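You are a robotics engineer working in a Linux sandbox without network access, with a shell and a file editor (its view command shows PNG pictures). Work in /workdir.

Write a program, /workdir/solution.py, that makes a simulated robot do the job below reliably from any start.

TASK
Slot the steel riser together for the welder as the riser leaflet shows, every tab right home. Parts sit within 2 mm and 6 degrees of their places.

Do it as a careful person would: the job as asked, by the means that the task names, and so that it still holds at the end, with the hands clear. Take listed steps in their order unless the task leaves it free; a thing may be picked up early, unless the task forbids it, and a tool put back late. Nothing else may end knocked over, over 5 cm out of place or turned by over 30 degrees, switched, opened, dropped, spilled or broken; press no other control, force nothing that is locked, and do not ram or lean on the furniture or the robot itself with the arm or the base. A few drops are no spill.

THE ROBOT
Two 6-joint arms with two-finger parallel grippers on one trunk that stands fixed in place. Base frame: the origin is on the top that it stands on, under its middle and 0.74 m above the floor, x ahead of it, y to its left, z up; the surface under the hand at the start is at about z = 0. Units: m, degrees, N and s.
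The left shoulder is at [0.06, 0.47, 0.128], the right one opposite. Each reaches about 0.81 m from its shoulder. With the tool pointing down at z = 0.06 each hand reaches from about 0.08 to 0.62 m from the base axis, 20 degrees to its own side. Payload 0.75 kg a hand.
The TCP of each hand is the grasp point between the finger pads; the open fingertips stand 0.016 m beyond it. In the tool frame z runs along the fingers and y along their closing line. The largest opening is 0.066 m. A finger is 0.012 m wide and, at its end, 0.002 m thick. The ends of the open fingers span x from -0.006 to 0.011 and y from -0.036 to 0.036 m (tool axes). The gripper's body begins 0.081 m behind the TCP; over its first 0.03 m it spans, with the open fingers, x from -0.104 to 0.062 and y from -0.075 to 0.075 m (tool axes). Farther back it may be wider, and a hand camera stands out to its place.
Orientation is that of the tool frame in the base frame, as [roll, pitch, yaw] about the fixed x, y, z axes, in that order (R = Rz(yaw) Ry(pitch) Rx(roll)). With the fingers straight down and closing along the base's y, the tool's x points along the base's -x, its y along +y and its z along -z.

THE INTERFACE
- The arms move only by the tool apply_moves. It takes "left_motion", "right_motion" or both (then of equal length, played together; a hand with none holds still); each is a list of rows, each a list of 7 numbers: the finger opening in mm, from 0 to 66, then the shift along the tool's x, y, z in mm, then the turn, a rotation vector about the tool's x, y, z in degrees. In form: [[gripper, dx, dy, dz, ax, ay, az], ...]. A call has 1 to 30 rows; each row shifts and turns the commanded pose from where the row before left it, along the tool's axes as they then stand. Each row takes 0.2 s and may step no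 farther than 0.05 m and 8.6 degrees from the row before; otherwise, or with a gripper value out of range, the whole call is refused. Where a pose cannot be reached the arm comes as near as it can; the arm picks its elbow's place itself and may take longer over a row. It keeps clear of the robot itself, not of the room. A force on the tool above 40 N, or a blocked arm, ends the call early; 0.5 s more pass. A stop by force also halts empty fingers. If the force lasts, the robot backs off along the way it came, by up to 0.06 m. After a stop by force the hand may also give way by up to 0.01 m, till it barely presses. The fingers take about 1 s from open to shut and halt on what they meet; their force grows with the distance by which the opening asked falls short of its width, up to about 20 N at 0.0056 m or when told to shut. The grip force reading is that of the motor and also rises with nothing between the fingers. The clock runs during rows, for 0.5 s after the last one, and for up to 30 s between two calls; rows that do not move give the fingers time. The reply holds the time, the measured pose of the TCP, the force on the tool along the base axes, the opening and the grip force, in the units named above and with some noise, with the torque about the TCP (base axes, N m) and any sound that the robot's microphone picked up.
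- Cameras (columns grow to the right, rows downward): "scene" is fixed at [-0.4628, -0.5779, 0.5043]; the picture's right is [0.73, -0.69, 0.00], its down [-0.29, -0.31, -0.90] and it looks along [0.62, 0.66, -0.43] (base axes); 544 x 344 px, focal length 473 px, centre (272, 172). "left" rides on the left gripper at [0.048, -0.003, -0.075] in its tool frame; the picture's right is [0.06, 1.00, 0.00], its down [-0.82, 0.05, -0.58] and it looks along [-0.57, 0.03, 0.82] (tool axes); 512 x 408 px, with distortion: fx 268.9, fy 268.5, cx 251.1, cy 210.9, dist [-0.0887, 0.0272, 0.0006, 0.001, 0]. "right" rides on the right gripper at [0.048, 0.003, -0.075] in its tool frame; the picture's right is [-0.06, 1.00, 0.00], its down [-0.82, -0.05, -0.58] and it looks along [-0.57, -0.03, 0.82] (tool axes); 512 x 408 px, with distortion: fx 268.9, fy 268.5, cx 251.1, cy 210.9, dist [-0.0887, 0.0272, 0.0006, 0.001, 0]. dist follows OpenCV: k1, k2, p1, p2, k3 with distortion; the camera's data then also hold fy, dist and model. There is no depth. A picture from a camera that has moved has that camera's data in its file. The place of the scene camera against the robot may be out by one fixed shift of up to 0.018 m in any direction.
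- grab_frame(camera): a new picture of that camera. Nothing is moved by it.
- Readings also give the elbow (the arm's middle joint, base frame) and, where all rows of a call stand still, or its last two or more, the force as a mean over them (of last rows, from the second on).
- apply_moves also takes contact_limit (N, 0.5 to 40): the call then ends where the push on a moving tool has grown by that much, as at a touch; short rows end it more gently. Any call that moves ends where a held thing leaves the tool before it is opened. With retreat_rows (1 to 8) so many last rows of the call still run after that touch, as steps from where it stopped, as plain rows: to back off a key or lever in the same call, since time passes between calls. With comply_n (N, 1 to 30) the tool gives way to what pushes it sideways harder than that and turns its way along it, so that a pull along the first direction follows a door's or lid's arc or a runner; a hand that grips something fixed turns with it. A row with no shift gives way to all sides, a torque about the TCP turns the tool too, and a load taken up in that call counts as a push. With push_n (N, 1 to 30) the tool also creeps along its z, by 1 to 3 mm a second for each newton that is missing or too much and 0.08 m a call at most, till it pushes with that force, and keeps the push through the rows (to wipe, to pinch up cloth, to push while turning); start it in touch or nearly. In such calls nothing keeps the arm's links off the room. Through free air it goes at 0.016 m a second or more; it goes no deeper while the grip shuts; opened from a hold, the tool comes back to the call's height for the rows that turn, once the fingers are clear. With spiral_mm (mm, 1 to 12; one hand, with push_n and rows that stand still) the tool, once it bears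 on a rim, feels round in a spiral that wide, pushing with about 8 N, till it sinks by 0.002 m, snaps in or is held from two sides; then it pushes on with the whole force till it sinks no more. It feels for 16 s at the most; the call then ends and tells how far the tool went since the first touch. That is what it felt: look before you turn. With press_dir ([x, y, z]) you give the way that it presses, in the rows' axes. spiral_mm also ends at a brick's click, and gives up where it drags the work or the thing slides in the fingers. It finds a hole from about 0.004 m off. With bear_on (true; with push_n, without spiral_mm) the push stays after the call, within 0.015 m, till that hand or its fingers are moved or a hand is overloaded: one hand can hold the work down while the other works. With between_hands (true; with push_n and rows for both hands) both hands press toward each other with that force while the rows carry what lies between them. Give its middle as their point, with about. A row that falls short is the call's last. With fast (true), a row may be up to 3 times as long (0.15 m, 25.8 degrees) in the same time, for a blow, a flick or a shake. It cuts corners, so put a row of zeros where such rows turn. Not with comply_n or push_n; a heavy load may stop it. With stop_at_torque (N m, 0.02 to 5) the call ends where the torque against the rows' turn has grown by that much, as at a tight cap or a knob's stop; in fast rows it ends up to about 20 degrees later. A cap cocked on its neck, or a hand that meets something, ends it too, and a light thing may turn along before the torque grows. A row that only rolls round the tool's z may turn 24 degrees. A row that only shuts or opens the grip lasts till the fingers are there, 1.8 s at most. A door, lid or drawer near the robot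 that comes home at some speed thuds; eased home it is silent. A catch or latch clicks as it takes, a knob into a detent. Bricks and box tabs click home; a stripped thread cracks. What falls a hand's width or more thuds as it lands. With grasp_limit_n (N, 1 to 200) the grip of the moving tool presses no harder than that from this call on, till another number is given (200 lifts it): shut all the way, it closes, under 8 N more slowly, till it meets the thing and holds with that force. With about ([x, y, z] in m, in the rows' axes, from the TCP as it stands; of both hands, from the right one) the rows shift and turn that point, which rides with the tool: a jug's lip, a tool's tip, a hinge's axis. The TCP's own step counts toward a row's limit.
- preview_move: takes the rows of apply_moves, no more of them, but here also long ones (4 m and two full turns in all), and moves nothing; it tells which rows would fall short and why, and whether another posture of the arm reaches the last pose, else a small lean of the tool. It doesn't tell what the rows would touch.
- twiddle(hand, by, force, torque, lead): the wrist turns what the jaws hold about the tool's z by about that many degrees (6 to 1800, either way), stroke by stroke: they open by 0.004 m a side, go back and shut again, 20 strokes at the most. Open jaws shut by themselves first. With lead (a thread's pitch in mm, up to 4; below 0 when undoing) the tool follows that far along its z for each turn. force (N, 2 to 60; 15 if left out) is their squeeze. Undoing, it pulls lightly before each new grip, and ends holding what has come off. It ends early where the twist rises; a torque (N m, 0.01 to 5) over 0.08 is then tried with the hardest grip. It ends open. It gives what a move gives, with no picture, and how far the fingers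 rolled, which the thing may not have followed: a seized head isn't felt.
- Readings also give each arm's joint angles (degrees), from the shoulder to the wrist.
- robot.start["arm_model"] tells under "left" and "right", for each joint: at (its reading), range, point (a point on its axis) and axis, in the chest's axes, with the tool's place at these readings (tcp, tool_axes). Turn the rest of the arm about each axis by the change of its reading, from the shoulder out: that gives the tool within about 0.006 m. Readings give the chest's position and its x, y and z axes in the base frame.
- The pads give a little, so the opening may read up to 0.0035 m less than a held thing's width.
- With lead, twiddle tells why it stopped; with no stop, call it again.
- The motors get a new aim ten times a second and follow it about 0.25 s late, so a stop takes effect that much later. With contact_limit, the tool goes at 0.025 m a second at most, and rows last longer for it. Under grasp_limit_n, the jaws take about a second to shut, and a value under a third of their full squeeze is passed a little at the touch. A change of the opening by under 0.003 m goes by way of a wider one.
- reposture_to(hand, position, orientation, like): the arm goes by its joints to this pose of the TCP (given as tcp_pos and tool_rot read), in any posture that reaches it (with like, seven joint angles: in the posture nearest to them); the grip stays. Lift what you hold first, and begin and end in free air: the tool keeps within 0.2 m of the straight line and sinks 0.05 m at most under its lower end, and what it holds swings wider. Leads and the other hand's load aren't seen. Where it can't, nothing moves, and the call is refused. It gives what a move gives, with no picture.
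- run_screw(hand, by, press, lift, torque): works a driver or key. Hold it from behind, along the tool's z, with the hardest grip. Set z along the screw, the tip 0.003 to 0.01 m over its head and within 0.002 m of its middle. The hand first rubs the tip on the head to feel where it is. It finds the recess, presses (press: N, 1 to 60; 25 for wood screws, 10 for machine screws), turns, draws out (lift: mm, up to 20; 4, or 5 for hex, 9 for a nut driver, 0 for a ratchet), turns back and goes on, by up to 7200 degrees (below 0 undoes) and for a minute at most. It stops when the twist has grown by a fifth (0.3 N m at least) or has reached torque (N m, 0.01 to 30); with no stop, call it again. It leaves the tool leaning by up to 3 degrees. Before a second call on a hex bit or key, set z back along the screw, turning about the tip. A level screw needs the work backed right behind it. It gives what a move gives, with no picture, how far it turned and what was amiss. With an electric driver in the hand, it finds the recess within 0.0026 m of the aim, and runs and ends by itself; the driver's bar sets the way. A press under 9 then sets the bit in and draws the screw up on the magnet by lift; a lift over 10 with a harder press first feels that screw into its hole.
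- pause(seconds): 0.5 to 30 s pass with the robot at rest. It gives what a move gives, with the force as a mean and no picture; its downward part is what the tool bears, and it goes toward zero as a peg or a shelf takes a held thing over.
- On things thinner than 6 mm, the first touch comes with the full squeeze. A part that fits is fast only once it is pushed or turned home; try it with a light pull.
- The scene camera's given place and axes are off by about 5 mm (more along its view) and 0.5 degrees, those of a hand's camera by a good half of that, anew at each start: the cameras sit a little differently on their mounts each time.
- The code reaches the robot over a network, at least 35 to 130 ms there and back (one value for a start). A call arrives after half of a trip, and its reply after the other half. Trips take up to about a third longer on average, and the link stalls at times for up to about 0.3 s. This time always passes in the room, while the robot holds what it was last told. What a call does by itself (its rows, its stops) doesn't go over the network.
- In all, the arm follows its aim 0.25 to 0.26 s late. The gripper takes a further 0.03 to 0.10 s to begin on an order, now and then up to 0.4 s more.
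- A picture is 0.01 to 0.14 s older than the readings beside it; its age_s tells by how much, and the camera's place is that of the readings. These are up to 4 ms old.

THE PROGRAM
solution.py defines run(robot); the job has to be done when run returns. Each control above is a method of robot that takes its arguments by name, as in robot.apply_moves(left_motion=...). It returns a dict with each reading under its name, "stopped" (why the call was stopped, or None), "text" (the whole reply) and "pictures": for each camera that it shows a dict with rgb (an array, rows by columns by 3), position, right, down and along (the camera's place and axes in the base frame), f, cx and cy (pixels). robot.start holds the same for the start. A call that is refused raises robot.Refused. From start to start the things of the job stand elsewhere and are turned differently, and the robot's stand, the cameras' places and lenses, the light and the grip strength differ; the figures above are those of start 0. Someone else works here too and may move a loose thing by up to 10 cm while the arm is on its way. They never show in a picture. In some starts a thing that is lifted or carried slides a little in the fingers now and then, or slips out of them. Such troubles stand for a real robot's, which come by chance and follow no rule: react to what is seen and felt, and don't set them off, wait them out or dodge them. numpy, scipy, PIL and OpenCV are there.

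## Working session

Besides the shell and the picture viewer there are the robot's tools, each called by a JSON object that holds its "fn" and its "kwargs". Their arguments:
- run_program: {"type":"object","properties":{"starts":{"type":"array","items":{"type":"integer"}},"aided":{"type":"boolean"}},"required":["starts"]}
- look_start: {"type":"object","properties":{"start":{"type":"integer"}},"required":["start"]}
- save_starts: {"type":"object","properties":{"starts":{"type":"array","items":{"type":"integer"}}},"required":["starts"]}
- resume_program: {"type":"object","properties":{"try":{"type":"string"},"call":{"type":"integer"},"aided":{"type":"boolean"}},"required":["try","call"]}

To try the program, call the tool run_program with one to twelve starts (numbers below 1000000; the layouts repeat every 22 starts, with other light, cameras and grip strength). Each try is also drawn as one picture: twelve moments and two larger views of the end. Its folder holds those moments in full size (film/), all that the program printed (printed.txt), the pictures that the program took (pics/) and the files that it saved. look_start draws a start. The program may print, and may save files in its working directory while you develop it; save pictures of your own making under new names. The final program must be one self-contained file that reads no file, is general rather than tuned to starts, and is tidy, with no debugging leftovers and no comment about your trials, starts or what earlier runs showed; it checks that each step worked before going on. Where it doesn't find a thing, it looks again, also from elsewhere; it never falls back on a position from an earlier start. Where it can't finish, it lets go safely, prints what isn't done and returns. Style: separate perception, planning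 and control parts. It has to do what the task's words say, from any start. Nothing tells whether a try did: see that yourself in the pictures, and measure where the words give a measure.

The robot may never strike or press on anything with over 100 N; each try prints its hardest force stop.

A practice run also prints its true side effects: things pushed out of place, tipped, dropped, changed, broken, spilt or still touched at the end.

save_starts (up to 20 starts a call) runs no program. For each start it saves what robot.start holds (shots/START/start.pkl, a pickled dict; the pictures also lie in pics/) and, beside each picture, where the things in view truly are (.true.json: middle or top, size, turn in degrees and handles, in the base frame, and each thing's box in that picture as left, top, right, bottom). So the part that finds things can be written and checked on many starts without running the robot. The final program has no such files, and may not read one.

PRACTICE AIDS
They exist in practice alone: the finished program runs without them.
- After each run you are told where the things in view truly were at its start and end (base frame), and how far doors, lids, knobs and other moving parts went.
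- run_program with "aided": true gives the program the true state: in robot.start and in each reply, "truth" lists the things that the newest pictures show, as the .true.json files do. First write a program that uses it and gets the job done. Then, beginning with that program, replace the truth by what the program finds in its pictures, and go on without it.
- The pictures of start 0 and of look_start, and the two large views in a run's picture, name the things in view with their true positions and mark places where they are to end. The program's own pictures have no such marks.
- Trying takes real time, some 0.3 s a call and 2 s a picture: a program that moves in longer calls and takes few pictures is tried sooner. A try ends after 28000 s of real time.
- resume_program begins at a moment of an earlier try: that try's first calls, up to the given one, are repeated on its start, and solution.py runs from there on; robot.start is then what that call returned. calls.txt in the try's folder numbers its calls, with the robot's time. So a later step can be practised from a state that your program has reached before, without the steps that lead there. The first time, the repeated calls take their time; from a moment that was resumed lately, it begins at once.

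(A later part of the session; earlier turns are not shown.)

```bash
cd /workdir && cat src/f_bench.py
```

```text
# ======================================================================================
# Perception of the bench: what stands where.
# ======================================================================================

WORK_AREA = np.array([(-90.0, -440.0), (440.0, 440.0)])
ON_LEVEL = spread((8, 8, 1.0), (0.4, 0.4, 5))
STANDING = spread((3, 3, 1.0), (1, 1, 10))
AT_REST = spread((0.5, 0.5, 0.25), (0.7, 0.5, 0.8))
SET_DOWN = spread(2.0, 3.0)
IN_FINGERS = spread((2, 0.3, 2), (0.6, 3, 0.6))
FALLEN = spread(5.0, 8.0)
CAMERA_DOUBT = spread(1.5, 0.3)

TABLE = Body("table")
FIXTURES = Body("robot", Shape(
    rod((0, 0, 0), (0, 0, 38), 49), rod((0, 0, 38), (0, 0, 68), 42), rod((0, 0, 60), (-8, 0, 95), 30), rod((0, 0, 70), (-140, 0, 520), 20),
    *(rod((60, y, 0), (60, y, height), radius) for y in (-470, 470) for height, radius in ((20, 105), (85, 65), (160, 40)))))


class Part(Body):
    """A part of the kit: loose, in a rack, or on the work."""

    def __init__(self, kind, at, base=None):
        super().__init__(kind.name, kind.shape, at)
        self.kind = kind
        self.base = base  # the rack or sole plate that holds it
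        self.seat = None  # the seat in which it was seen to be home

    @property
    def middle(self):
        return apply(self.pose, self.kind.middle)


def set_poses(things, poses):
    for thing, at in zip(things, poses):
        thing.pose = at


def nearest(point, others):
    """Which of some points, seen from above, is so close to this one that both must be the same thing?"""
    distances = [np.linalg.norm((point - other)[:2]) for other in others]
    return int(np.argmin(distances)) if min(distances, default=np.inf) < 18 else None


def spots(step, centre=None, reach=0.0):
    """A grid of places on the bench top: all of the work area, or round a centre."""
    low, high = WORK_AREA if centre is None else (centre[:2] - reach, centre[:2] + reach)
    return np.stack(np.meshgrid(*(np.arange(a, b + step / 2, step) for a, b in zip(low, high)), [0.0]), -1).reshape(-1, 3)


def relief(bodies):
    """A function that tells how high some bodies reach over any points."""
    corner, cell = WORK_AREA[0] - 200, 2.0
    heights = np.zeros(((WORK_AREA[1] + 200 - corner)[::-1] / cell).astype(int), np.float32)
    for corners in sorted((apply(body.pose, hull.corners) for body in bodies for hull in body.shape.hulls), key=lambda c: c[:, 2].max()):
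        cv2.fillConvexPoly(heights, cv2.convexHull(np.round((corners[:, :2] - corner) / cell).astype(np.int32)), float(corners[:, 2].max()))

    def over(points):
        column, row = np.moveaxis(np.clip((points[..., :2] - corner) / cell + 0.5, 0, np.array(heights.shape[::-1]) - 1).astype(int), -1, 0)
        return heights[row, column]

    return over


def sweep(views, shape, places, postures, slack, count, lifts=0.0, apart=None):
    """The likeliest poses of a shape that is set down at any of some places in any of some postures.

    It may be lifted by a height for each posture and place.
    """
    size = np.linalg.norm(np.subtract(*shape.bounds))
    offsets = np.broadcast_to(places + np.multiply.outer(lifts, UP), (len(postures), len(places), 3))
    values, cover = np.zeros(offsets.shape[:2]), np.full(len(places), 0.5)
    for view in views:
        shown = np.flatnonzero(view.shows(places, -size / 4) if size < 100 else view.frames(places, -size / 4))
        cover[shown] += size < 100
        tiles = np.unique(np.floor(places[shown, :2] / max(90, size)), axis=0, return_inverse=True)[1].ravel()
        for members in (shown[tiles == tile] for tile in np.unique(tiles)):
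            centre = places[members].mean(0)
            moves = np.tile(np.eye(4), (len(members), 1, 1))
            for k, posture in enumerate(postures):
                moves[:, :3, 3] = offsets[k, members] - centre
                edges = world_edges(view, [Body("", shape, pose(centre) @ posture)], most=int(np.clip(size / 2, 40, 110)))
                values[k, members] += scores(view, edges, moves, slack)
    values /= np.sqrt(cover)
    best = np.unravel_index(np.argsort(-values, None)[:3000], values.shape)
    poses = np.array(postures)[best[0]]
    poses[:, :3, 3] += offsets[best]
    return best_apart(poses, values[best], box_corners(*np.transpose(shape.bounds)), count, apart or max(size / 4, 24))


def level_doubt(body, sigma):
    """The covariance of a body's twist, given standard deviations along the axes of the bench."""
    return about(pose(rotation=body.pose[:3, :3].T), sigma)


def snap(views, bodies, moves, slack, scenery=(), reluctance=0.0):
    """Move some bodies together by whichever of many moves (world poses) matches the views best."""
    corners = apply(bodies[0].pose, box_corners(*np.transpose(bodies[0].shape.bounds)))
    travel = np.linalg.norm(corners @ moves[:, :3, :3].transpose(0, 2, 1) + moves[:, None, :3, 3] - corners, axis=2).mean(1)
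    values = sum(scores(view, world_edges(view, bodies, scenery), moves, slack) for view in views) - reluctance * travel
    best = moves[np.argmax(values)]
    for body in bodies:
        body.pose = best @ body.pose


def moves_about(frame, *axes):
    return frame @ grid(*axes) @ inv(frame)


def line_up(view, bodies, scenery, reach):
    """Shift a view by up to some mm so that it roughly matches known bodies."""
    centre = pose(bodies[0].pose[:3, 3], view.pose[:3, :3])
    step = np.clip(np.linalg.norm(centre[:3, 3] - view.eye) / 80, 1.5, 3)
    moves = moves_about(centre, (reach, step), (reach, step), (min(reach, 12), 3 * step), 0, 0, (min(reach / 5, 6), step))
    view.pose = inv(moves[scores(view, world_edges(view, bodies, scenery), moves, 5).argmax()]) @ view.pose


def register(view, bodies, scenery, reach):
    """Find a view's pose against known bodies, from up to some mm off."""
    expected = view.pose.copy()
    line_up(view, bodies, scenery, reach)
    return Fit([view], scenery).look(view, bodies).tie(view, spread(reach, reach / 4), expected).solve((8, 5, 3, 2, 2))


class Bench:
    """All that is known to be on the bench."""

    def __init__(self):
        self.sole = self.leaflet = None
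        self.racks, self.parts = {}, []
        self.astray = []  # racks or the work that have been moved
        self.last_seen = None  # where the thing that was lost last had been

    def bodies(self):
        return [body for body in (self.sole, self.leaflet, *self.racks.values(), *self.parts) if body is not None]

    def group(self, base):
        return [base] + [part for part in self.parts if part.base is base]

    def find_sole(self, view):
        """Look for the sole plate in a view whose pose may be some degrees out."""
        best, turns = (0.45, None), [shift(0, 0, SOLE_TOP) @ turn("z", yaw) for yaw in range(0, 180, 7)]
        believed = view.pose.copy()
        for at in sweep([view], SOLE, spots(9), turns, 8, 5):
            sole, view.pose = Body("sole plate", SOLE, at), believed
            share, count = register(view, [sole], [], 15).agreement()
            if count > 120 and share > best[0]:
                best = share, believed @ inv(view.pose) @ at
        view.pose = believed
        if best[1] is not None:
            self.sole = Body("sole plate", SOLE, shift(*best[1][:2, 3], SOLE_TOP) @ turn("z", heading(best[1])))
        return self.sole is not None

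    def settle_on(self, views, body, scenery=None, sigma=ON_LEVEL):
        """Fit a body that rests on a level; how far the views bear it out, and with how many edges."""
        fit = Fit([body], self.bodies() if scenery is None else scenery).tie(body, level_doubt(body, sigma))
        for view in views:
            fit.look(view, [body])
        return fit.solve((5, 3, 2)).agreement()

    def find_leaflet(self, views):
        for at in sweep(views, LEAFLET, spots(12), [turn("z", yaw) for yaw in range(-150, -25, 5)], 7, 2):
            leaflet = Body("leaflet", LEAFLET, at)
            snap(views, [leaflet], moves_about(at, (12, 3), (9, 3), 0, 0, 0, (6, 1.5)), 3, self.bodies())
            share, count = self.settle_on(views, leaflet)
            if share > 0.55 and count > 90:
                self.leaflet = leaflet
                return

    def locate(self, base, view, views, places, yaws):
        """Look in one view for a rack or the work, with all that it holds, and check it in all views."""
        group, best = self.group(base), (0.56, None)
        loaded = Shape(*(Shape(body.shape, frame=inv(base.pose) @ body.pose) for body in group))
        scenery = [body for body in self.bodies() if body not in group]
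        for at in sweep([view], loaded, places, [shift(0, 0, base.pose[2, 3]) @ turn("z", yaw) for yaw in yaws], 7, 3):
            body = Body(base.name, loaded, at)
            snap([view], [body], moves_about(at, (9, 3), (9, 3), 0, 0, 0, (6, 1.5)), 3)
            if self.settle_on([view], body, scenery)[0] > 0.45:
                share, count = self.settle_on(views, body, scenery)
                if share > best[0] and count > 400:
                    best = share, body.pose @ inv(base.pose)
        for body in group if best[1] is not None else ():
            body.pose = best[1] @ body.pose
        return best[1] is not None

    def find_rack(self, name, views):
        shape, contents = RACKS[name]
        rack, known = Body(name, shape), self.parts
        self.parts = known + [Part(kind, place, rack) for kind, place in contents]
        if any(self.locate(rack, view, views, spots(10), range(0, 360, 8)) for view in views):
            self.racks[name] = rack
        else:
            self.parts = known

    def levels(self, places):
        """The places, each raised to the top of the rack or plate under it."""
        return places + np.outer(relief([self.sole, *self.racks.values()])(places), UP)

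    def guess(self, kind, postures, views, spot):
        """The best fit of a round part near a spot, and how far the views bear it out."""
        views = [view for view in views if view.shows(spot[None], -10)[0]]
        at = sweep(views, kind.shape, self.levels(spots(3, spot, 15)), postures, 3, 1)[0]
        part = Part(kind, at)
        snap(views, [part], moves_about(pose(at[:3, 3]), (3, 1), (3, 1), 0, 0, 0, (10, 10) if len(postures) > 1 else 0), 2)
        share, count = self.settle_on(views, part, sigma=STANDING)
        return share * min(count / 80, 1) - 0.01 * abs(part.pose[2, 3] - at[2, 3]), part

    def find_round_parts(self, views, wanted, places):
        """Look for some loose round parts, standing, lying or upended."""
        known, sites, guesses, things = [part.middle for part in self.parts if part.kind.round or part.seat is None], [], [], []
        for kind in dict.fromkeys(wanted):
            for at in sweep(views, kind.shape, self.levels(places), kind.postures(0), 3, 7):
                if nearest(at[:3, 3], known + sites) is None:
                    sites.append(at[:3, 3])
        for site in sites:
            here = [self.guess(kind, kind.postures(0), views, site) for kind in ROUND_KINDS]
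            if 0.3 < max(share for share, _ in here) < 0.65:
                here += [self.guess(kind, kind.postures(roll), views, site) for kind in ROUND_KINDS for roll in kind.rolls]
            guesses += [(share, part) for share, part in here if share > 0.53 and nearest(part.middle, known) is None]
        for share, part in sorted(guesses, key=lambda guess: -guess[0]):
            k = nearest(part.middle, [middle for middle, _, _ in things])
            if k is None:
                things.append((part.middle, share, {part.kind: (share, part)}))
            elif share > things[k][1] - 0.06:
                things[k][2].setdefault(part.kind, (share, part))
        table = np.array([[fits.get(kind, (0,))[0] for kind in wanted] for _, _, fits in things]).reshape(len(things), len(wanted))
        self.parts += [things[i][2][wanted[j]][1] for i, j in zip(*linear_sum_assignment(table, maximize=True)) if table[i, j]]

    def find_fallen(self, kind, views, starts):
        """Fit a part from each of some poses, and keep the fit that explains most."""
        best = 0.0, None
        for at in starts:
            part = Part(kind, at)
            snap(views, [part], moves_about(pose(part.middle), (6, 2), (6, 2), (4, 4), 0, 0, (6, 3)), 3, self.bodies())
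            share, count = self.settle_on(views, part, sigma=FALLEN)
            merit = np.mean([scores(view, world_edges(view, [part], self.bodies()), np.eye(4)[None], 2)[0] for view in views])
            if share > 0.55 and count > 80 and merit > best[0]:
                best = merit, part
        if best[1] is not None:
            self.parts.append(best[1])

    def tumbles(self, kind, views, places):
        """The likeliest poses of a flat part that lies or leans on whatever is at some places."""
        postures, heights = [at for roll in kind.rolls for at in kind.postures(roll, 9)], relief(self.bodies())
        feet = [apply(at, kind.skin[thinned(np.arange(len(kind.skin)), 120)]) for at in postures]
        lifts = np.array([np.maximum(heights(places[:, None] + points) - points[:, 2], 0).max(1) for points in feet])
        return sweep(views, kind.shape, places, postures, 6, 10, lifts, 14)

    def take_stock(self, views, centre=None):
        """Look in some views, near a centre or all over the bench, for whatever is missing or has gone astray."""
        for base in list(self.astray):
            if any(self.locate(base, view, views, spots(10, centre, 130), range(0, 360, 8)) for view in views):
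                self.astray.remove(base)
        for name in [name for name in RACKS if name not in self.racks]:
            self.find_rack(name, views)
        if self.leaflet is None:
            self.find_leaflet(views)
        for view in views:
            view.discount(self.bodies(), self.bodies())
            for body in filter(None, (FIXTURES, self.leaflet)):
                view.blank(body.shape, body.pose)
        if any(kind.round for kind in self.missing()):
            self.find_round_parts(views, [kind for kind in self.missing() if kind.round], spots(3, centre, 130))
        for kind in self.missing() if len(self.racks) == len(RACKS) else ():
            slots = [rack.pose @ slot for rack, slot in self.empty_slots(kind)] + [self.sole.pose @ seat for seat in self.empty_seats(kind)]
            self.find_fallen(kind, views, slots + ([] if kind.round else self.tumbles(kind, views, spots(6, centre, 110))))
        for part in self.parts:
            if part.base is None and self.over(part, self.sole):
                part.base = self.sole
                part.seat = next((seat for seat in self.empty_seats(part.kind) if self.is_home(part, self.sole, seat)), None)

    def lose(self, body):
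        """Take note that a thing is not where it was thought to be."""
        self.last_seen = apply(body.pose, np.mean(body.shape.bounds, 0))
        if body in self.parts:
            self.parts.remove(body)
        elif body not in self.astray:
            self.astray.append(body)

    def missing(self):
        """The kinds of the parts that have not been found."""
        return [kind for kind in LEAFLET_ORDER for _ in kind.seats[sum(part.kind is kind for part in self.parts):]]

    def examine(self, views, base, part, pads=None, hints=()):
        """Refit a rack, the work or a lone part with all that it holds, and the views of it.

        If pads is given (their frame, in the part's), the part is in the fingers of the hand that took the first view.
        With hints, it has just been let go near one of these poses. Gives how far the views bear out the base and the part.
        """
        loose = part if pads is not None or hints else None
        group, scenery = [body for body in self.group(base) if body is not loose], [FIXTURES, *self.bodies()]
        believed = [view.pose for view in views]
        for view in views:
            line_up(view, group, scenery, 6)
        if loose is None:
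            fit = self.refit(views, believed, group)
            return fit.agreement()[0], fit.agreement(body=part)[0]
        things, outcomes = [*views, *group, loose], []
        start = [thing.pose for thing in things[1:-1]]
        for eye, at in self.hunches(views, believed[0], loose, pads, hints):
            set_poses(things, [eye, *start, at])
            fit = self.refit(views, believed, group, loose, pads)
            borne_out = [[share * min(count / 25, 1) for share, count in (fit.agreement(view, body) for view in views)] for body in (base, loose)]
            share, count = fit.agreement(body=loose)
            merit = np.mean(borne_out[1]) + sum(fit.agreement(view)[0] for view in views) / 2 + share / 2
            merit -= 0.015 * gap(views[0].pose, believed[0])[0] + 0.02 * len(outcomes)
            outcomes.append((merit, (max(borne_out[0]), share * min(count / 25, 1)), [thing.pose for thing in things]))
        _, shares, poses = max(outcomes, key=lambda outcome: outcome[0])
        set_poses(things, poses)
        return shares

    def hunches(self, views, believed, loose, pads, hints):
        """Pairs of poses of the first camera and the loose part from which a fit is worth starting, likeliest first."""
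        scenery, eye, at = [FIXTURES, *self.bodies()], views[0].pose, loose.pose

        def snapped(start, frame, *moves):
            part = Part(loose.kind, start)
            snap(views[-1:], [part], moves_about(start @ frame, *moves), 2, [body for body in scenery if body is not loose], 0.002)
            return part.pose

        if pads is None:
            pairs = [(eye, guess) for guess in (at, *hints, snapped(at, np.eye(4), (3, 1), (3, 1), (9, 1), 0, (9, 3), 0))]
        else:
            carried = snapped(at, np.eye(4), (5, 1), (5, 1), (7, 1), 0, 0, 0)
            pairs = [(believed, at), (eye, eye @ inv(believed) @ at), (carried @ inv(at) @ believed, carried)]
            pairs += [(believed, guess) for guess in (*hints, snapped(at, pads, (8, 1), 0, (12, 1), 0, (30, 2), 0))]
        corners, chosen = box_corners(*np.transpose(loose.shape.bounds)), []
        for pair in pairs:
            if all(max(np.linalg.norm(apply(a, corners) - apply(b, corners), axis=1).max() for a, b in zip(pair, other)) > 1.5 for other in chosen):
                chosen.append(pair)
        return chosen

    def refit(self, views, believed, group, loose=None, pads=None):
        base, shown = group[0], group + [loose] * (loose is not None)
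        fit = Fit([*views, *shown], [FIXTURES, *self.bodies()])
        fit.tie(base, level_doubt(base, STANDING if isinstance(base, Part) else spread((2, 2, 0.5), (0.15, 0.15, 1))))
        for part in group[1:]:
            fit.tie(part, AT_REST, to=base)
        for view, at in zip(views, believed):
            fit.look(view, shown).tie(view, CAMERA_DOUBT, at)
        if pads is not None:
            fit.tie(loose, about(pads, IN_FINGERS), to=views[0])
        elif loose is not None:
            fit.tie(loose, SET_DOWN, to=base)
        return fit.solve()

    def spare(self, kind):
        return [part for part in self.parts if part.kind is kind and part.seat is None]

    def empty_seats(self, kind):
        return [seat for seat in kind.seats if not any(part.seat is seat for part in self.parts)]

    def empty_slots(self, kind):
        """The free places for a kind in the racks."""
        slots = [(rack, slot) for name, rack in self.racks.items() for one, slot in RACKS[name][1] if one is kind]
        taken = [part.pose[:3, 3] for part in self.parts if part.base is not None or part.pose[2, 3] < 25]
        return [(rack, slot) for rack, slot in slots if nearest((rack.pose @ slot)[:3, 3], taken) is None]

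    @staticmethod
    def over(part, base):
        low, high = base.shape.bounds
        return bool(np.all(np.abs(apply(inv(base.pose), part.middle) - (low + high) / 2)[:2] < (high - low)[:2] / 2))

    def place_of(self, kind, base, seat):
        """Where a seat is, leaning toward the parts that locate it as they truly sit."""
        below = [part for part in self.parts if part.kind is kind.rests_on and part.seat is not None and part.base is base]
        if not below:
            return base.pose @ seat
        poses = [inv(self.sole.pose) @ part.pose for part in below]
        x, y = np.mean([at[:2, 3] - part.seat[:2, 3] for at, part in zip(poses, below)], axis=0)
        yaw = 0 if kind.round else np.mean([wrap(heading(at) - heading(part.seat), 180) for at, part in zip(poses, below)])
        return self.sole.pose @ shift(0.75 * x, 0.75 * y) @ turn("z", 0.75 * yaw) @ seat

    @staticmethod
    def off_seat(part, base, seat):
        """How far a part is from a seat: sideways and upward (mm), and in angle (degrees)."""
        off = inv(base.pose @ seat) @ part.pose
        angle = lean(off) if part.kind.round else min(gap(off, turn("z", yaw))[1] for yaw in part.kind.turns)
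        return np.hypot(off[0, 3], off[1, 3]), off[2, 3], angle

    def is_home(self, part, base, seat):
        aside, above, angle = self.off_seat(part, base, seat)
        return aside < (2.5 if base is self.sole else 6) and abs(above) < 1.6 and angle < 4.5
```

```bash
cd /workdir && cat src/g_planning.py
```

```text
# ======================================================================================
# Planning: hand poses and ways between them that keep clear of everything.
# ======================================================================================

DOWN = turn("y", 180)


def hand_pose(position, yaw=0.0, pitch=0.0):
    """A tool pose with the fingers down. At yaw 0 its camera looks ahead; negative pitch lifts its gaze."""
    return pose(position) @ turn("z", yaw) @ turn("y", pitch) @ DOWN


def aimed(arm, target, yaw, pitch, distance, below=12.0):
    """A tool pose whose camera has a target at a distance, so many degrees to the clear side of its axis."""
    tool, seat = hand_pose((0, 0, 0), yaw, pitch), arm.model.seat
    spot = seat[:3, 3] + distance * (turn("y", below) @ seat)[:3, 2]
    return pose(target - apply(tool, spot)) @ tool


@dataclasses.dataclass
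class Grasp:
    tool: np.ndarray  # in the part's frame
    width: float  # of the part between the pads
    opening: float  # of the fingers as they come and go
    price: float


def grasps(kind, tilts):
    """The usual grasps, tilted about the closing line. The fingers stop short of what the part rests on."""
    opening = min(kind.width + (12 if kind.width > 10 else 10), OPEN)
    for (x, z), tilt, spin in itertools.product(kind.grips, tilts, kind.spins):
        room = kind.depth if abs(tilt) < 90 else kind.height - z - 1.5
        depth = kind.depth if abs(tilt) == 90 else (room - PAD_HALF_WIDTH * np.sin(abs(tilt) * DEG)) / abs(np.cos(tilt * DEG))
        tool = shift(x, 0, z) @ turn("z", spin) @ turn("y", tilt) @ DOWN @ shift(-PAD_MIDDLE, 0, depth - FINGERTIP)
        yield Grasp(tool, kind.width, opening, abs(tilt) / 4 + np.hypot(*np.subtract((x, z), kind.grips[0])) / 2)


def edge_grasps(kind):
    """Grasps by two edges of a plate that has fallen over. The fingers' lowest corners stop short of its lower face."""
    z, width, opening = kind.edges
    for side, tilt, spin in itertools.product((1, -1), (90, 50, 40), kind.spins):
        corner = shift(0, 0, z) @ turn("z", 90 + spin) @ shift(-2.3 * side) @ turn("y", side * tilt)
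        yield Grasp(corner @ shift(side * PAD_HALF_WIDTH * (tilt < 90)) @ DOWN @ shift(-PAD_MIDDLE, 0, -FINGERTIP), width, opening, 12.0)


def cheapest(plans):
    return min(filter(None, plans), key=lambda plan: plan.price, default=None)


@dataclasses.dataclass
class Transfer:
    """How one part gets to one seat."""

    price: float
    arm: object
    part: Part
    base: Body  # the sole plate, a rack or the table
    seat: np.ndarray  # in the frame of the base
    grasp: Grasp
    spin: float  # the turn about its axis with which the part is reckoned to lie
    turn: float  # the turn about its axis with which it goes into the seat


class Planner:
    """Judges poses and routes by their clearance from what is on the bench and from the other arm."""

    CRUISE = 150.0
    LOOK_BACK = 65.0
    MARGINS = (26.0, 12.0)

    def __init__(self, bench, arms):
        self.bench, self.arms = bench, arms
        self.setbacks = []  # the arms and joint readings with which something went wrong

    def other(self, arm):
        return next(one for one in self.arms if one is not arm)

    @staticmethod
    def arm_body(arm, q, opening):
        tool, points, _ = arm.layout(q)
        return Body(arm.side, Shape(*whole_hand(round(opening)).hulls, rod(*apply(inv(tool), points[[2, 4]]), 40)), tool, halo=10.0)

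    def obstacles(self, arm, but=(), other_at=None):
        other = self.other(arm)
        arm_poses = [other.q] if other_at is None else other_at
        bodies = [FIXTURES, *self.bench.bodies(), *(self.arm_body(other, q, other.gape) for q in arm_poses)]
        return [body for body in bodies if body not in but and body is not arm.held]

    @staticmethod
    def clearance(arm, q, obstacles, opening=None, enough=15.0):
        """The least distance, up to what is enough, from hand and forearm to obstacles and table.

        The hand is taken as it is, with its load, unless an opening is given for it.
        """
        tool, joints, _ = arm.layout(q)
        points = hand_skin(round(arm.gape if opening is None else opening))
        if arm.held is not None and opening is None:
            points = np.concatenate([points, apply(arm.grip, arm.held.kind.skin)])
        points = np.concatenate([apply(tool, points), np.linspace(joints[2], joints[4], 8)])
        radii = np.append(np.zeros(len(points) - 8), np.full(8, 40.0))
        least = min(enough, 3 * points[:, 2].min())
        for body in obstacles:
            local = apply(inv(body.pose), points)
            low, high = body.shape.bounds
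            reach = radii[:, None] + body.halo + least
            near = np.all((local > low - reach) & (local < high + reach), axis=1)
            for hull in body.shape.hulls if near.any() else ():
                least = min(least, (hull.distances(local[near]) - radii[near]).min() - body.halo)
        return least

    @staticmethod
    def line(arm, q, end):
        """Joint readings along the straight line from where q puts the tool to another pose."""
        start, joints = arm.layout(q)[0], []
        distance, angle = gap(start, end)
        count = int(max(distance / 28, angle / 7)) + 1
        for share in np.arange(1, count + 1) / count:
            q = arm.joints_for(blend(start, end, share), q)
            if q is None:
                return None
            joints.append(q)
        return joints

    @staticmethod
    def swing(arm, q, end, pace):
        """Joint readings evenly between two postures."""
        ways = [arm.layout(q + share * (end - q))[0] for share in np.linspace(0, 1, 7)]
        distance, angle = np.sum([gap(a, b) for a, b in zip(ways, ways[1:])], axis=0)
        count = int(max(distance / pace, angle / 7.6)) + 1
        return [q + (end - q) * (k + 1) / count for k in range(count)]

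    def route(self, arm, goal, other_at=None):
        """Joint readings from the arm's place to a goal: direct, or up, across and down; None if there is no way."""
        end, start = arm.joints_for(goal), arm.tool
        if end is None:
            return None
        obstacles = self.obstacles(arm, other_at=other_at)
        ends = [(at, self.clearance(arm, q, obstacles, enough=self.MARGINS[0])) for at, q in ((start, arm.q), (goal, end))]
        if ends[1][1] < 0:
            return None
        hang = 0 if arm.held is None else arm.held.kind.height
        hub = hand_pose((190, arm.sign * 230, 220), -90 * arm.sign)
        ways = [([], None, [])]
        for height, middle in itertools.product(self.CRUISE + hang + np.array([-40, 0, 60]), (None, hub)):
            ways.append(([shift(0, 0, max(height - start[2, 3], 0)) @ start], middle, [shift(0, 0, max(height - goal[2, 3], 0)) @ goal]))

        @functools.cache
        def joints_of(k):
            return self.way(arm, *ways[k], end, goal)

        def roomy(q, margin):
            """Only near its ends may a route keep less than the margin."""
            tool = arm.layout(q)[0]
            needed = min(margin, *(room + margin / 120 * max(gap(tool, at)[0] - 25, 0) for at, room in ends))
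            return self.clearance(arm, q, obstacles, enough=margin) >= needed - 2

        for margin, k in itertools.product(self.MARGINS, range(len(ways))):
            if joints_of(k) and all(roomy(q, margin) for q in joints_of(k)[:-1]):
                return joints_of(k)
        return None

    def way(self, arm, up, middle, down, end, goal):
        """Joint readings straight up, across and straight down, with a short rest at the corners."""
        pace = 45.0 if arm.held is None else 32.0
        joints = self.line(arm, arm.q, up[0]) if up else []
        over = arm.joints_for(down[0]) if down else end
        if joints is None or over is None:
            return None
        stops, joints = [over], joints + joints[-1:]
        if middle is not None:
            at_hub = arm.joints_for(middle)
            stops = [np.append(at_hub[:5], q[5]) for q in (arm.q, over)] + stops
        for stop in stops:
            joints += self.swing(arm, joints[-1] if joints else arm.q, stop, pace)
        descent = self.line(arm, over, goal) if down else []
        return None if descent is None else joints + [over] * len(down) + descent

    def hands(self, arm, tools, opening):
        """The room that an arm takes in some poses."""
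        return [self.arm_body(arm, q, opening) for q in map(arm.joints_for, tools) if q is not None]

    def keeps_off(self, arm, q, bodies, margin):
        return q is not None and self.clearance(arm, q, bodies, enough=margin) >= margin

    def bad_luck(self, arm, q):
        return sum(one is arm and np.abs(q - then).max() < 18 * DEG for one, then in self.setbacks)

    def stances(self, arm, kind, at, grasp, obstacles):
        """The turns with which the hand can be on a part in some pose: price, turn and joint readings of each."""
        found = []
        for yaw in kind.turns:
            tool = at @ turn("z", yaw) @ grasp.tool
            q = arm.joints_for(tool) if tool[2, 2] < -0.45 and abs(tool[2, 1]) < (0.13 if kind.round else 0.8) else None
            away = [] if q is None else [arm.joints_for(far, q) for far in (tool @ shift(0, 0, -self.LOOK_BACK), shift(0, 0, 45) @ tool)]
            if q is None or any(one is None for one in away):
                continue
            room = [self.clearance(arm, one, obstacles, grasp.opening, 10) for one in (q, *away)]
            if room[0] > 0.5 and min(room[1:]) > 4:
                stretch = np.linalg.norm(np.subtract(*arm.layout(q)[1][[1, 4]]))
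                near_limit = np.maximum(12 - np.minimum(q - arm.chain.limits[:, 0], arm.chain.limits[:, 1] - q) / DEG, 0).sum()
                price = 30 - sum(room) + max(stretch - 480, 0) / 25 + near_limit / 3 + abs(q[5]) / DEG / 60
                found.append((price + 15 * self.bad_luck(arm, q), yaw, q))
        return found

    def holds(self, part, steep=(-48, 48, -60, 60)):
        """The ways to hold a part: arm, grasp, and a function that gives the stances from which it is taken."""
        kind = part.kind
        for arm in self.arms:
            if arm.held is part:
                return [(arm, dataclasses.replace(arm.grasp, tool=inv(arm.grip), price=0.0), lambda: [(0.0, 0, None)])]
        choice = [*grasps(kind, (0, -20, 20) + steep * kind.round), *(edge_grasps(kind) if kind.edges and lean(part.pose) > 20 else ())]
        return [(arm, grasp, functools.cache(functools.partial(self.stances, arm, kind, part.pose, grasp, self.obstacles(arm, [part], []))))
                for grasp, arm in itertools.product(choice, self.arms)]

    def transfer(self, part, base, seat, holds=None):
        """The easiest way to bring a part to a seat with one grasp, or None."""
        kind, best = part.kind, Transfer(np.inf, None, part, base, seat, None, 0, 0)
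        for arm, grasp, picks in holds or self.holds(part):
            if best.price < 2 * grasp.price or not picks():
                continue
            places = self.stances(arm, kind, self.bench.place_of(kind, base, seat), grasp, self.obstacles(arm, [part], []))
            options = [(first + second + grasp.price + (0 if start is None else abs(end[5] - start[5]) / DEG / 90), spin, yaw, start, end)
                       for (first, spin, start), (second, yaw, end) in itertools.product(picks(), places)]
            for price, spin, yaw, *postures in sorted(options, key=lambda option: option[0]):
                if price < best.price:
                    price += sum(arm.cramp(q, grasp.opening) for q in postures if q is not None)
                    best = Transfer(price, arm, part, base, seat, grasp, spin, yaw) if price < best.price else best
        return best if best.arm else None

    def next_step(self, kind):
        """What to do next with a kind's parts: bring one to its seat, or else to where it can be gripped afresh."""
        spare, seats = self.bench.spare(kind), self.bench.empty_seats(kind)
        parts = [arm.held for arm in self.arms if arm.held] or [part for part in spare if part.base is self.bench.sole] or spare
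        table = [[self.transfer(part, self.bench.sole, seat) for seat in seats] for part in parts]
        prices = np.array([[1e3 if plan is None else plan.price for plan in row] for row in table]).reshape(len(parts), len(seats))
        plan = cheapest(table[i][j] for i, j in zip(*linear_sum_assignment(prices)))
        if plan is None or plan.arm.held and plan.arm.fumbles > 1:
            return next(filter(None, map(self.shunt, parts)), plan)
        return plan

    def free_spots(self, part):
        """Places on the table with room for a part, roomiest and handiest first."""
        places = np.array([(x, side * y, 0.0) for x in range(-20, 260, 15) for y in range(110, 380, 15) for side in (-1, 1)])
        others = [body for body in (FIXTURES, *self.bench.bodies()) if body is not part]
        room = np.min([hull.distances(apply(inv(body.pose), places + 3 * UP)) for body in others for hull in body.shape.hulls], axis=0)
        room -= np.linalg.norm(np.subtract(*part.shape.bounds)) / 2
        merit = np.minimum(room, 35) - np.abs(np.abs(places[:, 1]) - 200) / 8
        poses = np.array([pose(place) for place in places[room > 8]]).reshape(-1, 4, 4)
        return best_apart(poses, merit[room > 8], np.zeros((1, 3)), 4, 70)

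    def to_rack(self, part, holds=None):
        return cheapest(self.transfer(part, rack, slot, holds) for rack, slot in self.bench.empty_slots(part.kind))

    def shunt(self, part):
        """A transfer to a rack, or to a free spot on the table from which the part can go on, or None."""
        kind, holds = part.kind, self.holds(part, (-48, 48, -90, 90, -135, 135))
        plans = [self.to_rack(part, holds)]
        postures = kind.postures(0, 45) * (not kind.edges) + kind.postures(90, 40) + kind.postures(-90, 40) * (len(kind.turns) == 1)
        for spot in self.free_spots(part):
            for at in [] if any(plans) else [spot @ posture for posture in postures]:
                first = self.transfer(part, TABLE, at, holds)
                before, part.pose = part.pose, at
                there = Part(kind, at)
                onward = first and (self.transfer(part, self.bench.sole, self.bench.empty_seats(kind)[0], self.holds(there))
                                    or self.to_rack(part, self.holds(there)))
                part.pose = before
                plans.append(onward and dataclasses.replace(first, price=first.price + onward.price))
        return cheapest(plans)

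    def lay_aside(self, part):
        """A transfer that puts a held part down on the table just as it is held, or None."""
        resting = part.kind.at_rest(part.pose)
        return cheapest(self.transfer(part, TABLE, spot @ turn("z", yaw) @ resting) for spot in self.free_spots(part) for yaw in range(0, 360, 60))

    def hover_height(self, arm, tool):
        """How far above a pose the hand with its load is clear of everything."""
        obstacles, reached = self.obstacles(arm, other_at=[]), 0
        for height in range(20, 120, 5):
            q = arm.joints_for(shift(0, 0, height) @ tool)
            reached = reached if q is None else height
            if q is not None and self.clearance(arm, q, obstacles) > 11:
                break
        return reached

    def posts(self, plan, margin):
        """Poses from which the other hand can watch a part go in, keeping a margin from the first; best first."""
        arm, watcher, kind = plan.arm, self.other(plan.arm), plan.part.kind
        seated = self.bench.place_of(kind, plan.base, plan.seat) @ turn("z", plan.turn)
        part = Part(kind, shift(0, 0, kind.gates[-1] + 3) @ seated)
        tool, grasp = part.pose @ plan.grasp.tool, plan.grasp
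        stations = [shift(0, 0, height) @ seated @ grasp.tool for height in (0, 45, 90)] + [seated @ grasp.tool @ shift(0, 0, -self.LOOK_BACK)]
        hands = self.hands(arm, stations, grasp.opening)
        things = self.obstacles(watcher, [plan.part], [])
        feet = adjoint_points(box_corners(*np.transpose(kind.shape.bounds))[::2])

        def knowledge(eye, at, screens):
            view = eye.lens.imagined(at @ eye.model.seat)
            for screen in screens:
                view.screen_off(*screen)
            base = adjoint(inv(part.pose) @ plan.base.pose)
            of_part, of_base = (Sighting(view, body, [*things, part]).foreseen_doubt() for body in (part, plan.base))
            return np.linalg.inv(of_part + base @ of_base @ base.T)

        own, found = knowledge(arm, tool, [(fingers(grasp.width), tool)]), []
        for yaw, pitch, distance in itertools.product(range(0, 360, 15), (-12, -28, -44), (185, 210, 240, 275, 315)):
            post = aimed(watcher, apply(part.pose, (0, 0, kind.height / 4)), yaw, pitch, distance, 9)
            q = watcher.joints_for(post)
            if self.keeps_off(watcher, q, hands, margin) and self.keeps_off(watcher, q, things, 20):
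                doubt = np.linalg.inv(own + knowledge(watcher, post, [(fingers(OPEN), post), (whole_hand(grasp.width), tool)]))
                found.append((np.einsum("nij,jk,nik", feet, doubt, feet) * (1 + 2 * self.bad_luck(watcher, q)), post))
        return [post for _, post in sorted(found, key=lambda pair: pair[0])]
```

```bash
cd /workdir && cat src/h_control.py src/i_job.py
```

```text
# ======================================================================================
# Control: the two arms.
# ======================================================================================


class Trouble(Exception):
    """A step did not work."""


class Astray(Trouble):
    """A thing is not where it was thought to be."""

    def __init__(self, body):
        super().__init__(f"the {body.name} is not where it was")
        self.body = body


class Link:
    """The robot and its newest readings."""

    def __init__(self, robot):
        self.robot, self.reading = robot, robot.start
        self.arms = [Arm(self, side) for side in ("left", "right")]

    def take(self, reply):
        self.reading = reply
        for arm in self.arms:
            arm.read()
        return reply


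class Arm:
    """One arm. Poses given to it and by it are true ones; its model turns them into motor terms."""

    # Friction gives each joint a dead band: it moves only once its aim leads it by about this much.
    DEAD_BAND = np.array([0.16, 0.75, 0.42, 0.18, 0.2, 0.2]) * DEG
    # The least error for which a joint's aim is taken across its dead band.
    WORTH_TURNING = np.array([0.04, 0.12, 0.18, 0.3, 0.25, 0.4]) * DEG
    GAIN = 0.85

    def __init__(self, link, side):
        self.link, self.side, self.sign = link, side, 1 if side == "left" else -1
        start = link.reading
        self.chain = Chain(start["arm_model"][side], np.array(start["chest position"]) * 1000)
        self.lens = View(start["pictures"][side])
        self.model = ArmModel(self.chain, inv(self.read_pose()) @ self.lens.pose)
        self.q = self.chain.at.copy()
        self.aim = self.q.copy()
        self.band = self.DEAD_BAND.copy()
        self.way = np.zeros(6)  # the way in which each joint last moved
        self.lead = np.zeros(6)  # how far its aim led it then
        self.opening = OPEN
        self.held, self.grip = None, None
        self.drift = np.eye(4)
        self.cramps = {}

    def value(self, name):
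        return self.link.reading[f"{self.side}_{name}"]

    def read_pose(self):
        return pose(np.array(self.value("tcp_pos")) * 1000, Rotation.from_euler("xyz", self.value("tool_rot"), degrees=True).as_matrix())

    def read(self):
        """Joint angles from both the joint and the tool readings, which are rounded differently."""
        q = np.array(self.value("joint angles"))[self.chain.moving] * DEG
        tool, J = self.chain.jacobian(q)
        weight = 1 / spread(0.08, 0.04)
        rows = np.vstack([J * weight[:, None], np.eye(6) / (0.05 * DEG)])
        self.q = q + np.linalg.lstsq(rows, np.append(to_twist(inv(tool) @ self.read_pose()) * weight, np.zeros(6)), rcond=None)[0]
        if self.held is not None:
            self.held.pose = self.tool @ self.grip

    @property
    def width(self):
        return self.value("width") * 1000

    @property
    def gape(self):
        return self.opening if self.held is None else self.held.kind.width

    @property
    def bias(self):
        """How far each joint's aim is from its reading in the middle of its dead band."""
        return self.lead - self.way * self.band

    @property
    def tip(self):
        """The point, in the tool frame, that has to be in the right place."""
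        return np.array([PAD_MIDDLE, 0, FINGERTIP]) if self.held is None else self.grip[:3, 3]

    @property
    def load(self):
        return 0.0 if self.held is None else self.held.kind.mass

    @property
    def tool(self):
        return self.drift @ self.model.tool(self.q, self.load)

    def layout(self, q):
        """The true tool pose, joint places and joint axes at some readings."""
        tool, points, axes = self.chain.layout(q + self.model.bend(q, self.load))
        return self.drift @ pose(self.model.errors[12:15]) @ tool, points, axes

    def joints_for(self, tool, seed=None):
        return self.model.reading_for(inv(self.drift) @ tool, seed, self.load)

    def cramp(self, q, opening):
        """A price for a posture near the arm's own foot, by how much nearer the robot would still let it go."""
        tool, key = self.chain.forward(q), (opening, *np.round(q / DEG))
        to_foot = (self.chain.points[0] - tool[:3, 3]) * (1, 1, 0)
        if np.linalg.norm(to_foot) < 250 and key not in self.cramps:
            if self.held is None and self.opening != opening:
                self.set_fingers(opening)
            ends = [self.chain.inverse(pose(spare * (unit(to_foot) - 0.7 * UP)) @ tool, q) for spare in (0, 3, 6, 9, 12)]
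            ends = list(itertools.takewhile(lambda end: end is not None, ends))
            rows = self.rows_through([*np.linspace(self.aim, q, 9)[1:-1], *ends], 100)
            short = re.search(r"fall short: row ([\d, ]*\d)", self.link.robot.preview_move(**{f"{self.side}_motion": rows})["text"])
            first = min([int(row) - 8 for row in short[1].split(",") if int(row) >= 8] + [len(ends)]) if short else len(ends)
            self.cramps[key] = (np.inf, 45, 22, 9, 3, 0)[first]
        return self.cramps.get(key, 0)

    def rows_through(self, aims, stride=1):
        rows, last = [], self.chain.forward(self.aim)
        for command in map(self.chain.forward, aims):
            distance, angle = gap(last, command)
            count = int(max(distance / 49, angle / 8.4) / stride) + 1
            for part in [blend(last, command, (k + 1) / count) for k in range(count)]:
                twist = to_twist(inv(last) @ part)
                rows.append([float(v) for v in (self.opening, *twist[:3], *(twist[3:] / DEG))])
                last = part
        return rows

    def send(self, aims, gently=False):
        """Give the motors some aims (joint angles) in turn. Gentle moves are steadier, and yield to a hard push."""
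        rows = self.rows_through(aims)
        options = {"comply_n": 30} if gently and all(np.abs(row[1:4]).max() > 0.05 for row in rows) else {}
        for first in range(0, len(rows), 30):
            reply = self.link.take(self.link.robot.apply_moves(**{f"{self.side}_motion": rows[first:first + 30]}, **options))
            if reply["stopped"] or "out of reach" in reply["text"]:
                self.aim, self.way, self.lead = self.q.copy(), np.zeros(6), np.zeros(6)
                raise Trouble(f"the {self.side} arm was stopped: {reply['stopped'] or 'out of reach'}")
        self.aim = aims[-1]
        if self.let_slip():
            raise Trouble(f"the {self.held.name} left the fingers")

    def let_slip(self):
        return self.held is not None and self.width < self.held.kind.width - 4

    def follow(self, joints, gently=False):
        """Go along some joint readings, with each joint's aim leading it by its dead band."""
        aims, way, bias = [], self.way, np.clip(self.bias, -1.5 * DEG, 1.5 * DEG)
        for last, q in zip([self.q, *joints], joints):
            way = np.where(np.abs(q - last) > 2 * self.WORTH_TURNING, np.sign(q - last), way)
            aims.append(q + bias + way * self.band)
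        self.send(aims, gently)
        self.way, self.lead = way, self.aim - self.q

    def nudge(self, tool):
        """One small step toward a pose, learning about the dead bands from how it goes."""
        if gap(self.tool, tool)[1] < 0.6:
            tool = pose(apply(tool, self.tip) - self.tool[:3, :3] @ self.tip, self.tool[:3, :3])
        goal = self.joints_for(tool, self.q)
        if goal is None:
            raise Trouble(f"the {self.side} arm cannot reach far enough")
        error, before = goal - self.q, self.q
        wanted = np.sign(error) * (np.abs(error) > self.WORTH_TURNING)
        lead = np.where(wanted == 0, self.aim - self.q, self.lead + 0.9 * (wanted - self.way) * self.band)
        self.send([self.q + self.GAIN * error + lead], True)
        lead, slid = self.aim - self.q, (self.q - before) * np.sign(error) > np.clip(np.abs(error) / 3, 0.03 * DEG, 0.1 * DEG)
        band = np.clip((self.lead - lead) * self.way / 2, 0.4 * self.DEAD_BAND, 1.7 * self.DEAD_BAND)
        turned = wanted * self.way < 0
        self.band = np.where(turned & (slid | (band > 0.9 * self.band)), (self.band + band * np.where(slid, 1, 1.3)) / 2, self.band)
        onward = (np.sign(error) * self.way >= 0) & ((lead - self.lead) * np.sign(error) > 0)
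        fresh = slid & ((wanted != 0) | (np.sign(error) == self.way)) | onward
        self.way, self.lead = np.where(fresh, np.sign(error), self.way), np.where(fresh, lead, self.lead)

    def miss(self, tool):
        """How far the tip is from where a pose would have it: sideways and upward (mm), and in angle (degrees)."""
        x, y, z = apply(self.tool, self.tip) - apply(tool, self.tip)
        return np.hypot(x, y), z, gap(self.tool, tool)[1]

    def creep(self, tool, step, tolerance=None):
        """Go straight to a pose in steps, correcting by the readings."""
        start = self.tool
        count = max(round(np.linalg.norm(apply(start, self.tip) - apply(tool, self.tip)) / step), 1)
        for k in range(1, count + 1):
            self.nudge(pose((1 - k / count) * (apply(start, self.tip) - apply(tool, self.tip))) @ tool)
        for _ in range(5 if tolerance else 0):
            aside, above, angle = self.miss(tool)
            if max(aside, abs(above) / 1.5, angle / 1.2) > tolerance:
                self.nudge(tool)

    def sink(self, tool, step=3.0, patience=9.0):
        """Go down to a pose in steps, steering sideways, unless something holds the hand up by so many mm."""
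        lost, friction = 0.0, (self.band, self.way, self.lead)
        while self.miss(tool)[1] > step / 3 and lost < patience:
            if lost < 1.5:
                friction = self.band, self.way, self.lead
            above = self.miss(tool)[1]
            drop = min(step, max(above, 2.0))
            self.nudge(shift(0, 0, above - drop) @ tool)
            lost = max(lost + self.GAIN * drop - (above - self.miss(tool)[1]), 0.0)
        if lost > 3:
            self.band, self.way, self.lead = friction
            self.send([self.q + self.bias], True)
        return lost < patience

    def set_fingers(self, opening):
        self.opening = opening
        self.send([self.aim] * 2)

    def take(self, part, grasp):
        """Shut the fingers on a part, which the pads then centre and square up."""
        tool = self.tool
        self.set_fingers(0.0)
        if not -4 < self.width - part.kind.width < 2:
            self.set_fingers(part.kind.opening)
            raise Trouble(f"the fingers did not shut on the {part.name}")
        off = to_twist(inv(tool @ PADS) @ part.pose @ grasp @ PADS) * (1, 0, 1, 0, 1, 0)
        self.held, self.grip, part.base = part, PADS @ from_twist(off) @ inv(grasp @ PADS), None

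    def picture(self):
        """A view from the hand's camera, with the fingers of both hands screened off."""
        view = View(self.link.robot.grab_frame(camera=self.side)["pictures"][self.side])
        view.pose = self.tool @ self.model.seat
        for arm in self.link.arms:
            shape = (fingers if arm is self else whole_hand)(round(max(arm.width, 0)))
            view.screen_off(shape, arm.tool)
            view.blank(shape, arm.tool)
        return view

    def seen_from(self, view):
        """Take a fitted view from the hand's camera as the truth about the hand, and about what it holds."""
        self.drift = view.pose @ inv(self.model.camera(self.q, self.load)[0])
        if self.held is not None:
            self.grip = inv(self.tool) @ self.held.pose


# ======================================================================================
# Control: the job.
# ======================================================================================

# Looks at the sole plate (yaw toward the middle, pitch, distance, degrees off the axis) that calibrate an arm.
CALIBRATION_LOOKS = ((90, 5, 200, 5), (90, -25, 220, 10), (30, 0, 210, 15), (150, 0, 210, 15))
# Looks over each arm's half of the bench (x, distance from the middle, yaw toward the middle, pitch).
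SURVEY_LOOKS = ((150, 250, 90, 5), (230, 160, 20, 0), (230, 310, 20, 0), (60, 290, 90, 5), (40, 160, 110, 0))
# Where a hand waits (x, distance from the middle, height, yaw toward the middle).
RESTS = ((170, 260, 230, 90), (230, 360, 250, 30), (110, 300, 300, 160), (250, 420, 330, 0))


class Job:
    def __init__(self, robot):
        self.link = Link(robot)
        self.arms = self.link.arms
        self.bench = Bench()
        self.planner = Planner(self.bench, self.arms)

    # Getting about

    def reach(self, arm, goal):
        """Go to a pose if there is a way."""
        arm.drift = np.eye(4)
        route = self.planner.route(arm, goal)
        if route is not None:
            arm.follow(route)
        return route is not None

    def rests(self, arm):
        poses = [hand_pose((x, y * arm.sign, z), -yaw * arm.sign) for x, y, z, yaw in RESTS]
        return [(at, q) for at, q in zip(poses, map(arm.joints_for, poses)) if q is not None]

    def park(self, arm):
        return any(self.reach(arm, at) for at, _ in self.rests(arm))

    def go(self, arm, goal, then=()):
        """Go to a pose, with the other arm making way for it and for the poses that are to follow."""
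        other, room = self.planner.other(arm), self.planner.hands(arm, [goal, *then], OPEN)
        if self.planner.keeps_off(other, other.q, room, 15) and self.reach(arm, goal):
            return
        for at, q in self.rests(other):
            if self.planner.keeps_off(other, q, room, 25) and self.planner.route(arm, goal, [q]) and self.reach(other, at) and self.reach(arm, goal):
                return
        raise Trouble(f"the {arm.side} hand has no way to its goal")

    def slide(self, arm, goal):
        """Go straight to a pose nearby."""
        joints = self.planner.line(arm, arm.q, goal)
        if joints is None:
            raise Trouble(f"the {arm.side} arm cannot reach far enough")
        arm.follow(joints, True)

    # Finding things

    def survey(self):
        """Calibrate both arms on the sole plate, and find everything on the bench."""
        for arm in self.arms:
            self.slide(arm, shift(-60, 0, 20) @ arm.tool)
            self.park(arm)
        calibration, shots = None, []
        for arm in self.arms:
            self.go(arm, aimed(arm, np.array([140, arm.sign * 40, 0]), -90 * arm.sign, 10, 330, 5))
            view = arm.picture()
            if self.bench.sole is None and not self.bench.find_sole(view):
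                raise Trouble("the sole plate was not found")
            calibration = calibration or Calibration([one.model for one in self.arms], self.bench.sole)
            self.calibrate(calibration, arm, view)
            shots.append((arm, arm.q, view))
            for yaw, pitch, distance, below in CALIBRATION_LOOKS:
                if self.reach(arm, aimed(arm, self.bench.sole.pose[:3, 3], -yaw * arm.sign, pitch, distance, below)):
                    self.calibrate(calibration, arm, arm.picture())
            for x, y, yaw, pitch in SURVEY_LOOKS:
                if self.reach(arm, aimed(arm, np.array([x, y * arm.sign, 0]), -yaw * arm.sign, pitch, 290)):
                    shots.append((arm, arm.q, arm.picture()))
                    self.calibrate(calibration, arm, shots[-1][2])
            self.park(arm)
        for arm, q, view in shots:
            view.pose = arm.model.camera(q)[0]
        views = [view for _, _, view in shots]
        self.bench.find_rack("plate rack", views[1:] + views[:1])
        self.bench.find_rack("bush rack", views[::-1])
        self.bench.find_leaflet(views)
        self.bench.find_round_parts(views, self.bench.missing(), spots(3))

    def calibrate(self, calibration, arm, view):
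        earlier = sum(record[0] is arm.model for record in calibration.records)
        fit = register(view, [self.bench.sole], [], (75, 24, 15, 9)[min(earlier, 3)])
        share, count = fit.agreement()
        if share > 0.45 and count > 100:
            calibration.add(arm.model, arm.q, 0.0, view.pose, fit.doubt(view))
            calibration.solve()

    def look(self, arms, base, loose=None, hints=()):
        """Measure a rack, the work or a lone part, and the hands against it."""
        views, bodies = [arm.picture() for arm in arms], self.bench.bodies()
        pads = None if arms[0].held is None else inv(arms[0].grip) @ PADS
        before = [body.pose for body in bodies]
        for body, share in zip((base, loose), self.bench.examine(views, base, loose, pads, hints)):
            if share < 0.45:
                set_poses(bodies, before)
                raise Astray(body)
        for arm, view in zip(arms, views):
            arm.seen_from(view)

    def search(self, centre):
        """Look for the missing round parts: near a place first, then all over the bench."""
        arm = min(self.arms, key=lambda one: -one.sign * centre[1])
        views = []
        for yaw in (90, 20, 150):
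            if self.reach(arm, aimed(arm, centre * (1, 1, 0), -yaw * arm.sign, 0, 280)):
                views.append(arm.picture())
        self.bench.find_round_parts(views, self.bench.missing(), spots(3, centre, 130))

    # Moving parts

    def pick(self, plan):
        arm, part = plan.arm, plan.part
        part.pose = part.pose @ turn("z", plan.spin)
        tool = part.pose @ plan.grasp
        arm.opening = part.kind.opening
        self.go(arm, tool @ shift(0, 0, -Planner.LOOK_BACK), [tool, shift(0, 0, 50) @ tool])
        self.look([arm], part.base or part)
        arm.creep(part.pose @ plan.grasp @ shift(0, 0, part.kind.grip[2] - part.kind.height - part.kind.depth - 8), 12, 1.5)
        self.look([arm], part.base or part)
        arm.creep(part.pose @ plan.grasp, 5, 0.8)
        arm.take(part, plan.grasp)
        arm.creep(shift(0, 0, 15) @ arm.tool, 5)
        self.slide(arm, shift(0, 0, self.planner.hover_height(arm, arm.tool)) @ arm.tool)

    def seated(self, plan):
        return self.bench.place_of(plan.part.kind, plan.base, plan.seat) @ turn("z", plan.turn)

    def over_seat(self, plan, height, inward=0.0):
        """The tool pose that holds the part at some height over its seat."""
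        at = self.seated(plan)
        aside = inward * unit(plan.base.pose[:3, 3] - at[:3, 3]) if inward and plan.base is self.bench.sole else 0
        return pose(height * UP + aside) @ at @ inv(plan.arm.grip)

    def watch(self, plan, hints=()):
        """Measure the part against the work from both hands; how high it is over its seat."""
        self.look([plan.arm, self.planner.other(plan.arm)], plan.base, plan.part, hints)
        return self.bench.off_seat(plan.part, plan.base, plan.seat)[1]

    def insert(self, plan):
        """Bring the held part down into its seat, lining it up over each gate; how high it ends over the seat."""
        arm, kind = plan.arm, plan.part.kind
        arm.creep(self.over_seat(plan, kind.gates[0] + 11, kind.inward), 7)
        self.watch(plan)
        for gate in kind.gates:
            if not arm.sink(self.over_seat(plan, gate + 3.5)):
                return self.watch(plan)
            self.watch(plan)
            for _ in range(2):
                aside, _, angle = arm.miss(self.over_seat(plan, 0))
                if aside > 1.3 or angle > 1.5:
                    arm.creep(self.over_seat(plan, gate + 3), 3, 0.7)
                    self.watch(plan)
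        arm.sink(self.over_seat(plan, -1.5), 2.6)
        return self.watch(plan, [self.seated(plan)])

    def bring_over(self, plan):
        plan.arm.drift = np.eye(4)
        low = self.over_seat(plan, 0, plan.part.kind.inward)
        self.go(plan.arm, shift(0, 0, self.planner.hover_height(plan.arm, low)) @ low, [low])

    def let_go(self, plan):
        arm = plan.arm
        arm.held, plan.part.base = None, None if plan.base is TABLE else plan.base
        arm.set_fingers(plan.part.kind.opening)
        arm.creep(arm.tool @ shift(0, 0, -18), 6)
        self.slide(arm, arm.tool @ shift(0, 0, -30))

    def set_down(self, plan):
        """Lower the held part till the table bears it."""
        self.bring_over(plan)
        plan.arm.creep(self.over_seat(plan, 8), 7)
        if plan.arm.sink(self.over_seat(plan, -12), 2.0, 5.0):
            raise Trouble(f"the {plan.part.name} did not come down on the table")
        self.let_go(plan)
        plan.part.pose = self.seated(plan)

    def place(self, plan):
        part, watcher = plan.part, self.planner.other(plan.arm)
        watcher.opening = OPEN
        self.bring_over(plan)
        if not any(self.reach(watcher, post) for margin in (20, 10) for post in self.planner.posts(plan, margin)[:12]):
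            raise Trouble("the other hand finds no place to watch from")
        self.watch(plan)
        if not any(self.insert(plan) < 2.5 for _ in range(3)):
            raise Trouble(f"the {part.name} does not go home")
        self.let_go(plan)
        self.watch(plan, [self.seated(plan)])
        aside, above, angle = self.bench.off_seat(part, plan.base, plan.seat)
        if above > 1.3 or angle > 4:
            raise Trouble(f"the {part.name} is not home")
        part.seat = plan.seat if plan.base is self.bench.sole else None

    def carry_out(self, plan):
        if plan.arm.held is None:
            self.pick(plan)
        (self.set_down if plan.base is TABLE else self.place)(plan)

    def fit_one(self, kind):
        left = len(self.bench.empty_seats(kind))
        for _ in range(4):
            plan = self.planner.next_transfer(kind) or next(filter(None, map(self.planner.shunt, self.bench.spare(kind))), None)
            if plan is None:
                raise Trouble(f"no {kind.name} can be brought to its seat")
            try:
                self.carry_out(plan)
            except Astray as astray:
                if not (astray.body is plan.part and kind.round and plan.arm.held is None):
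                    raise
                self.bench.parts.remove(plan.part)
                self.search(plan.part.middle)
            if len(self.bench.empty_seats(kind)) < left:
                return
        raise Trouble(f"no {kind.name} went home")

    def run(self):
        self.survey()
        for kind in LEAFLET_ORDER:
            for _ in kind.seats:
                self.fit_one(kind)
        for arm in self.arms:
            self.park(arm)


def run(robot):
    Job(robot).run()
```

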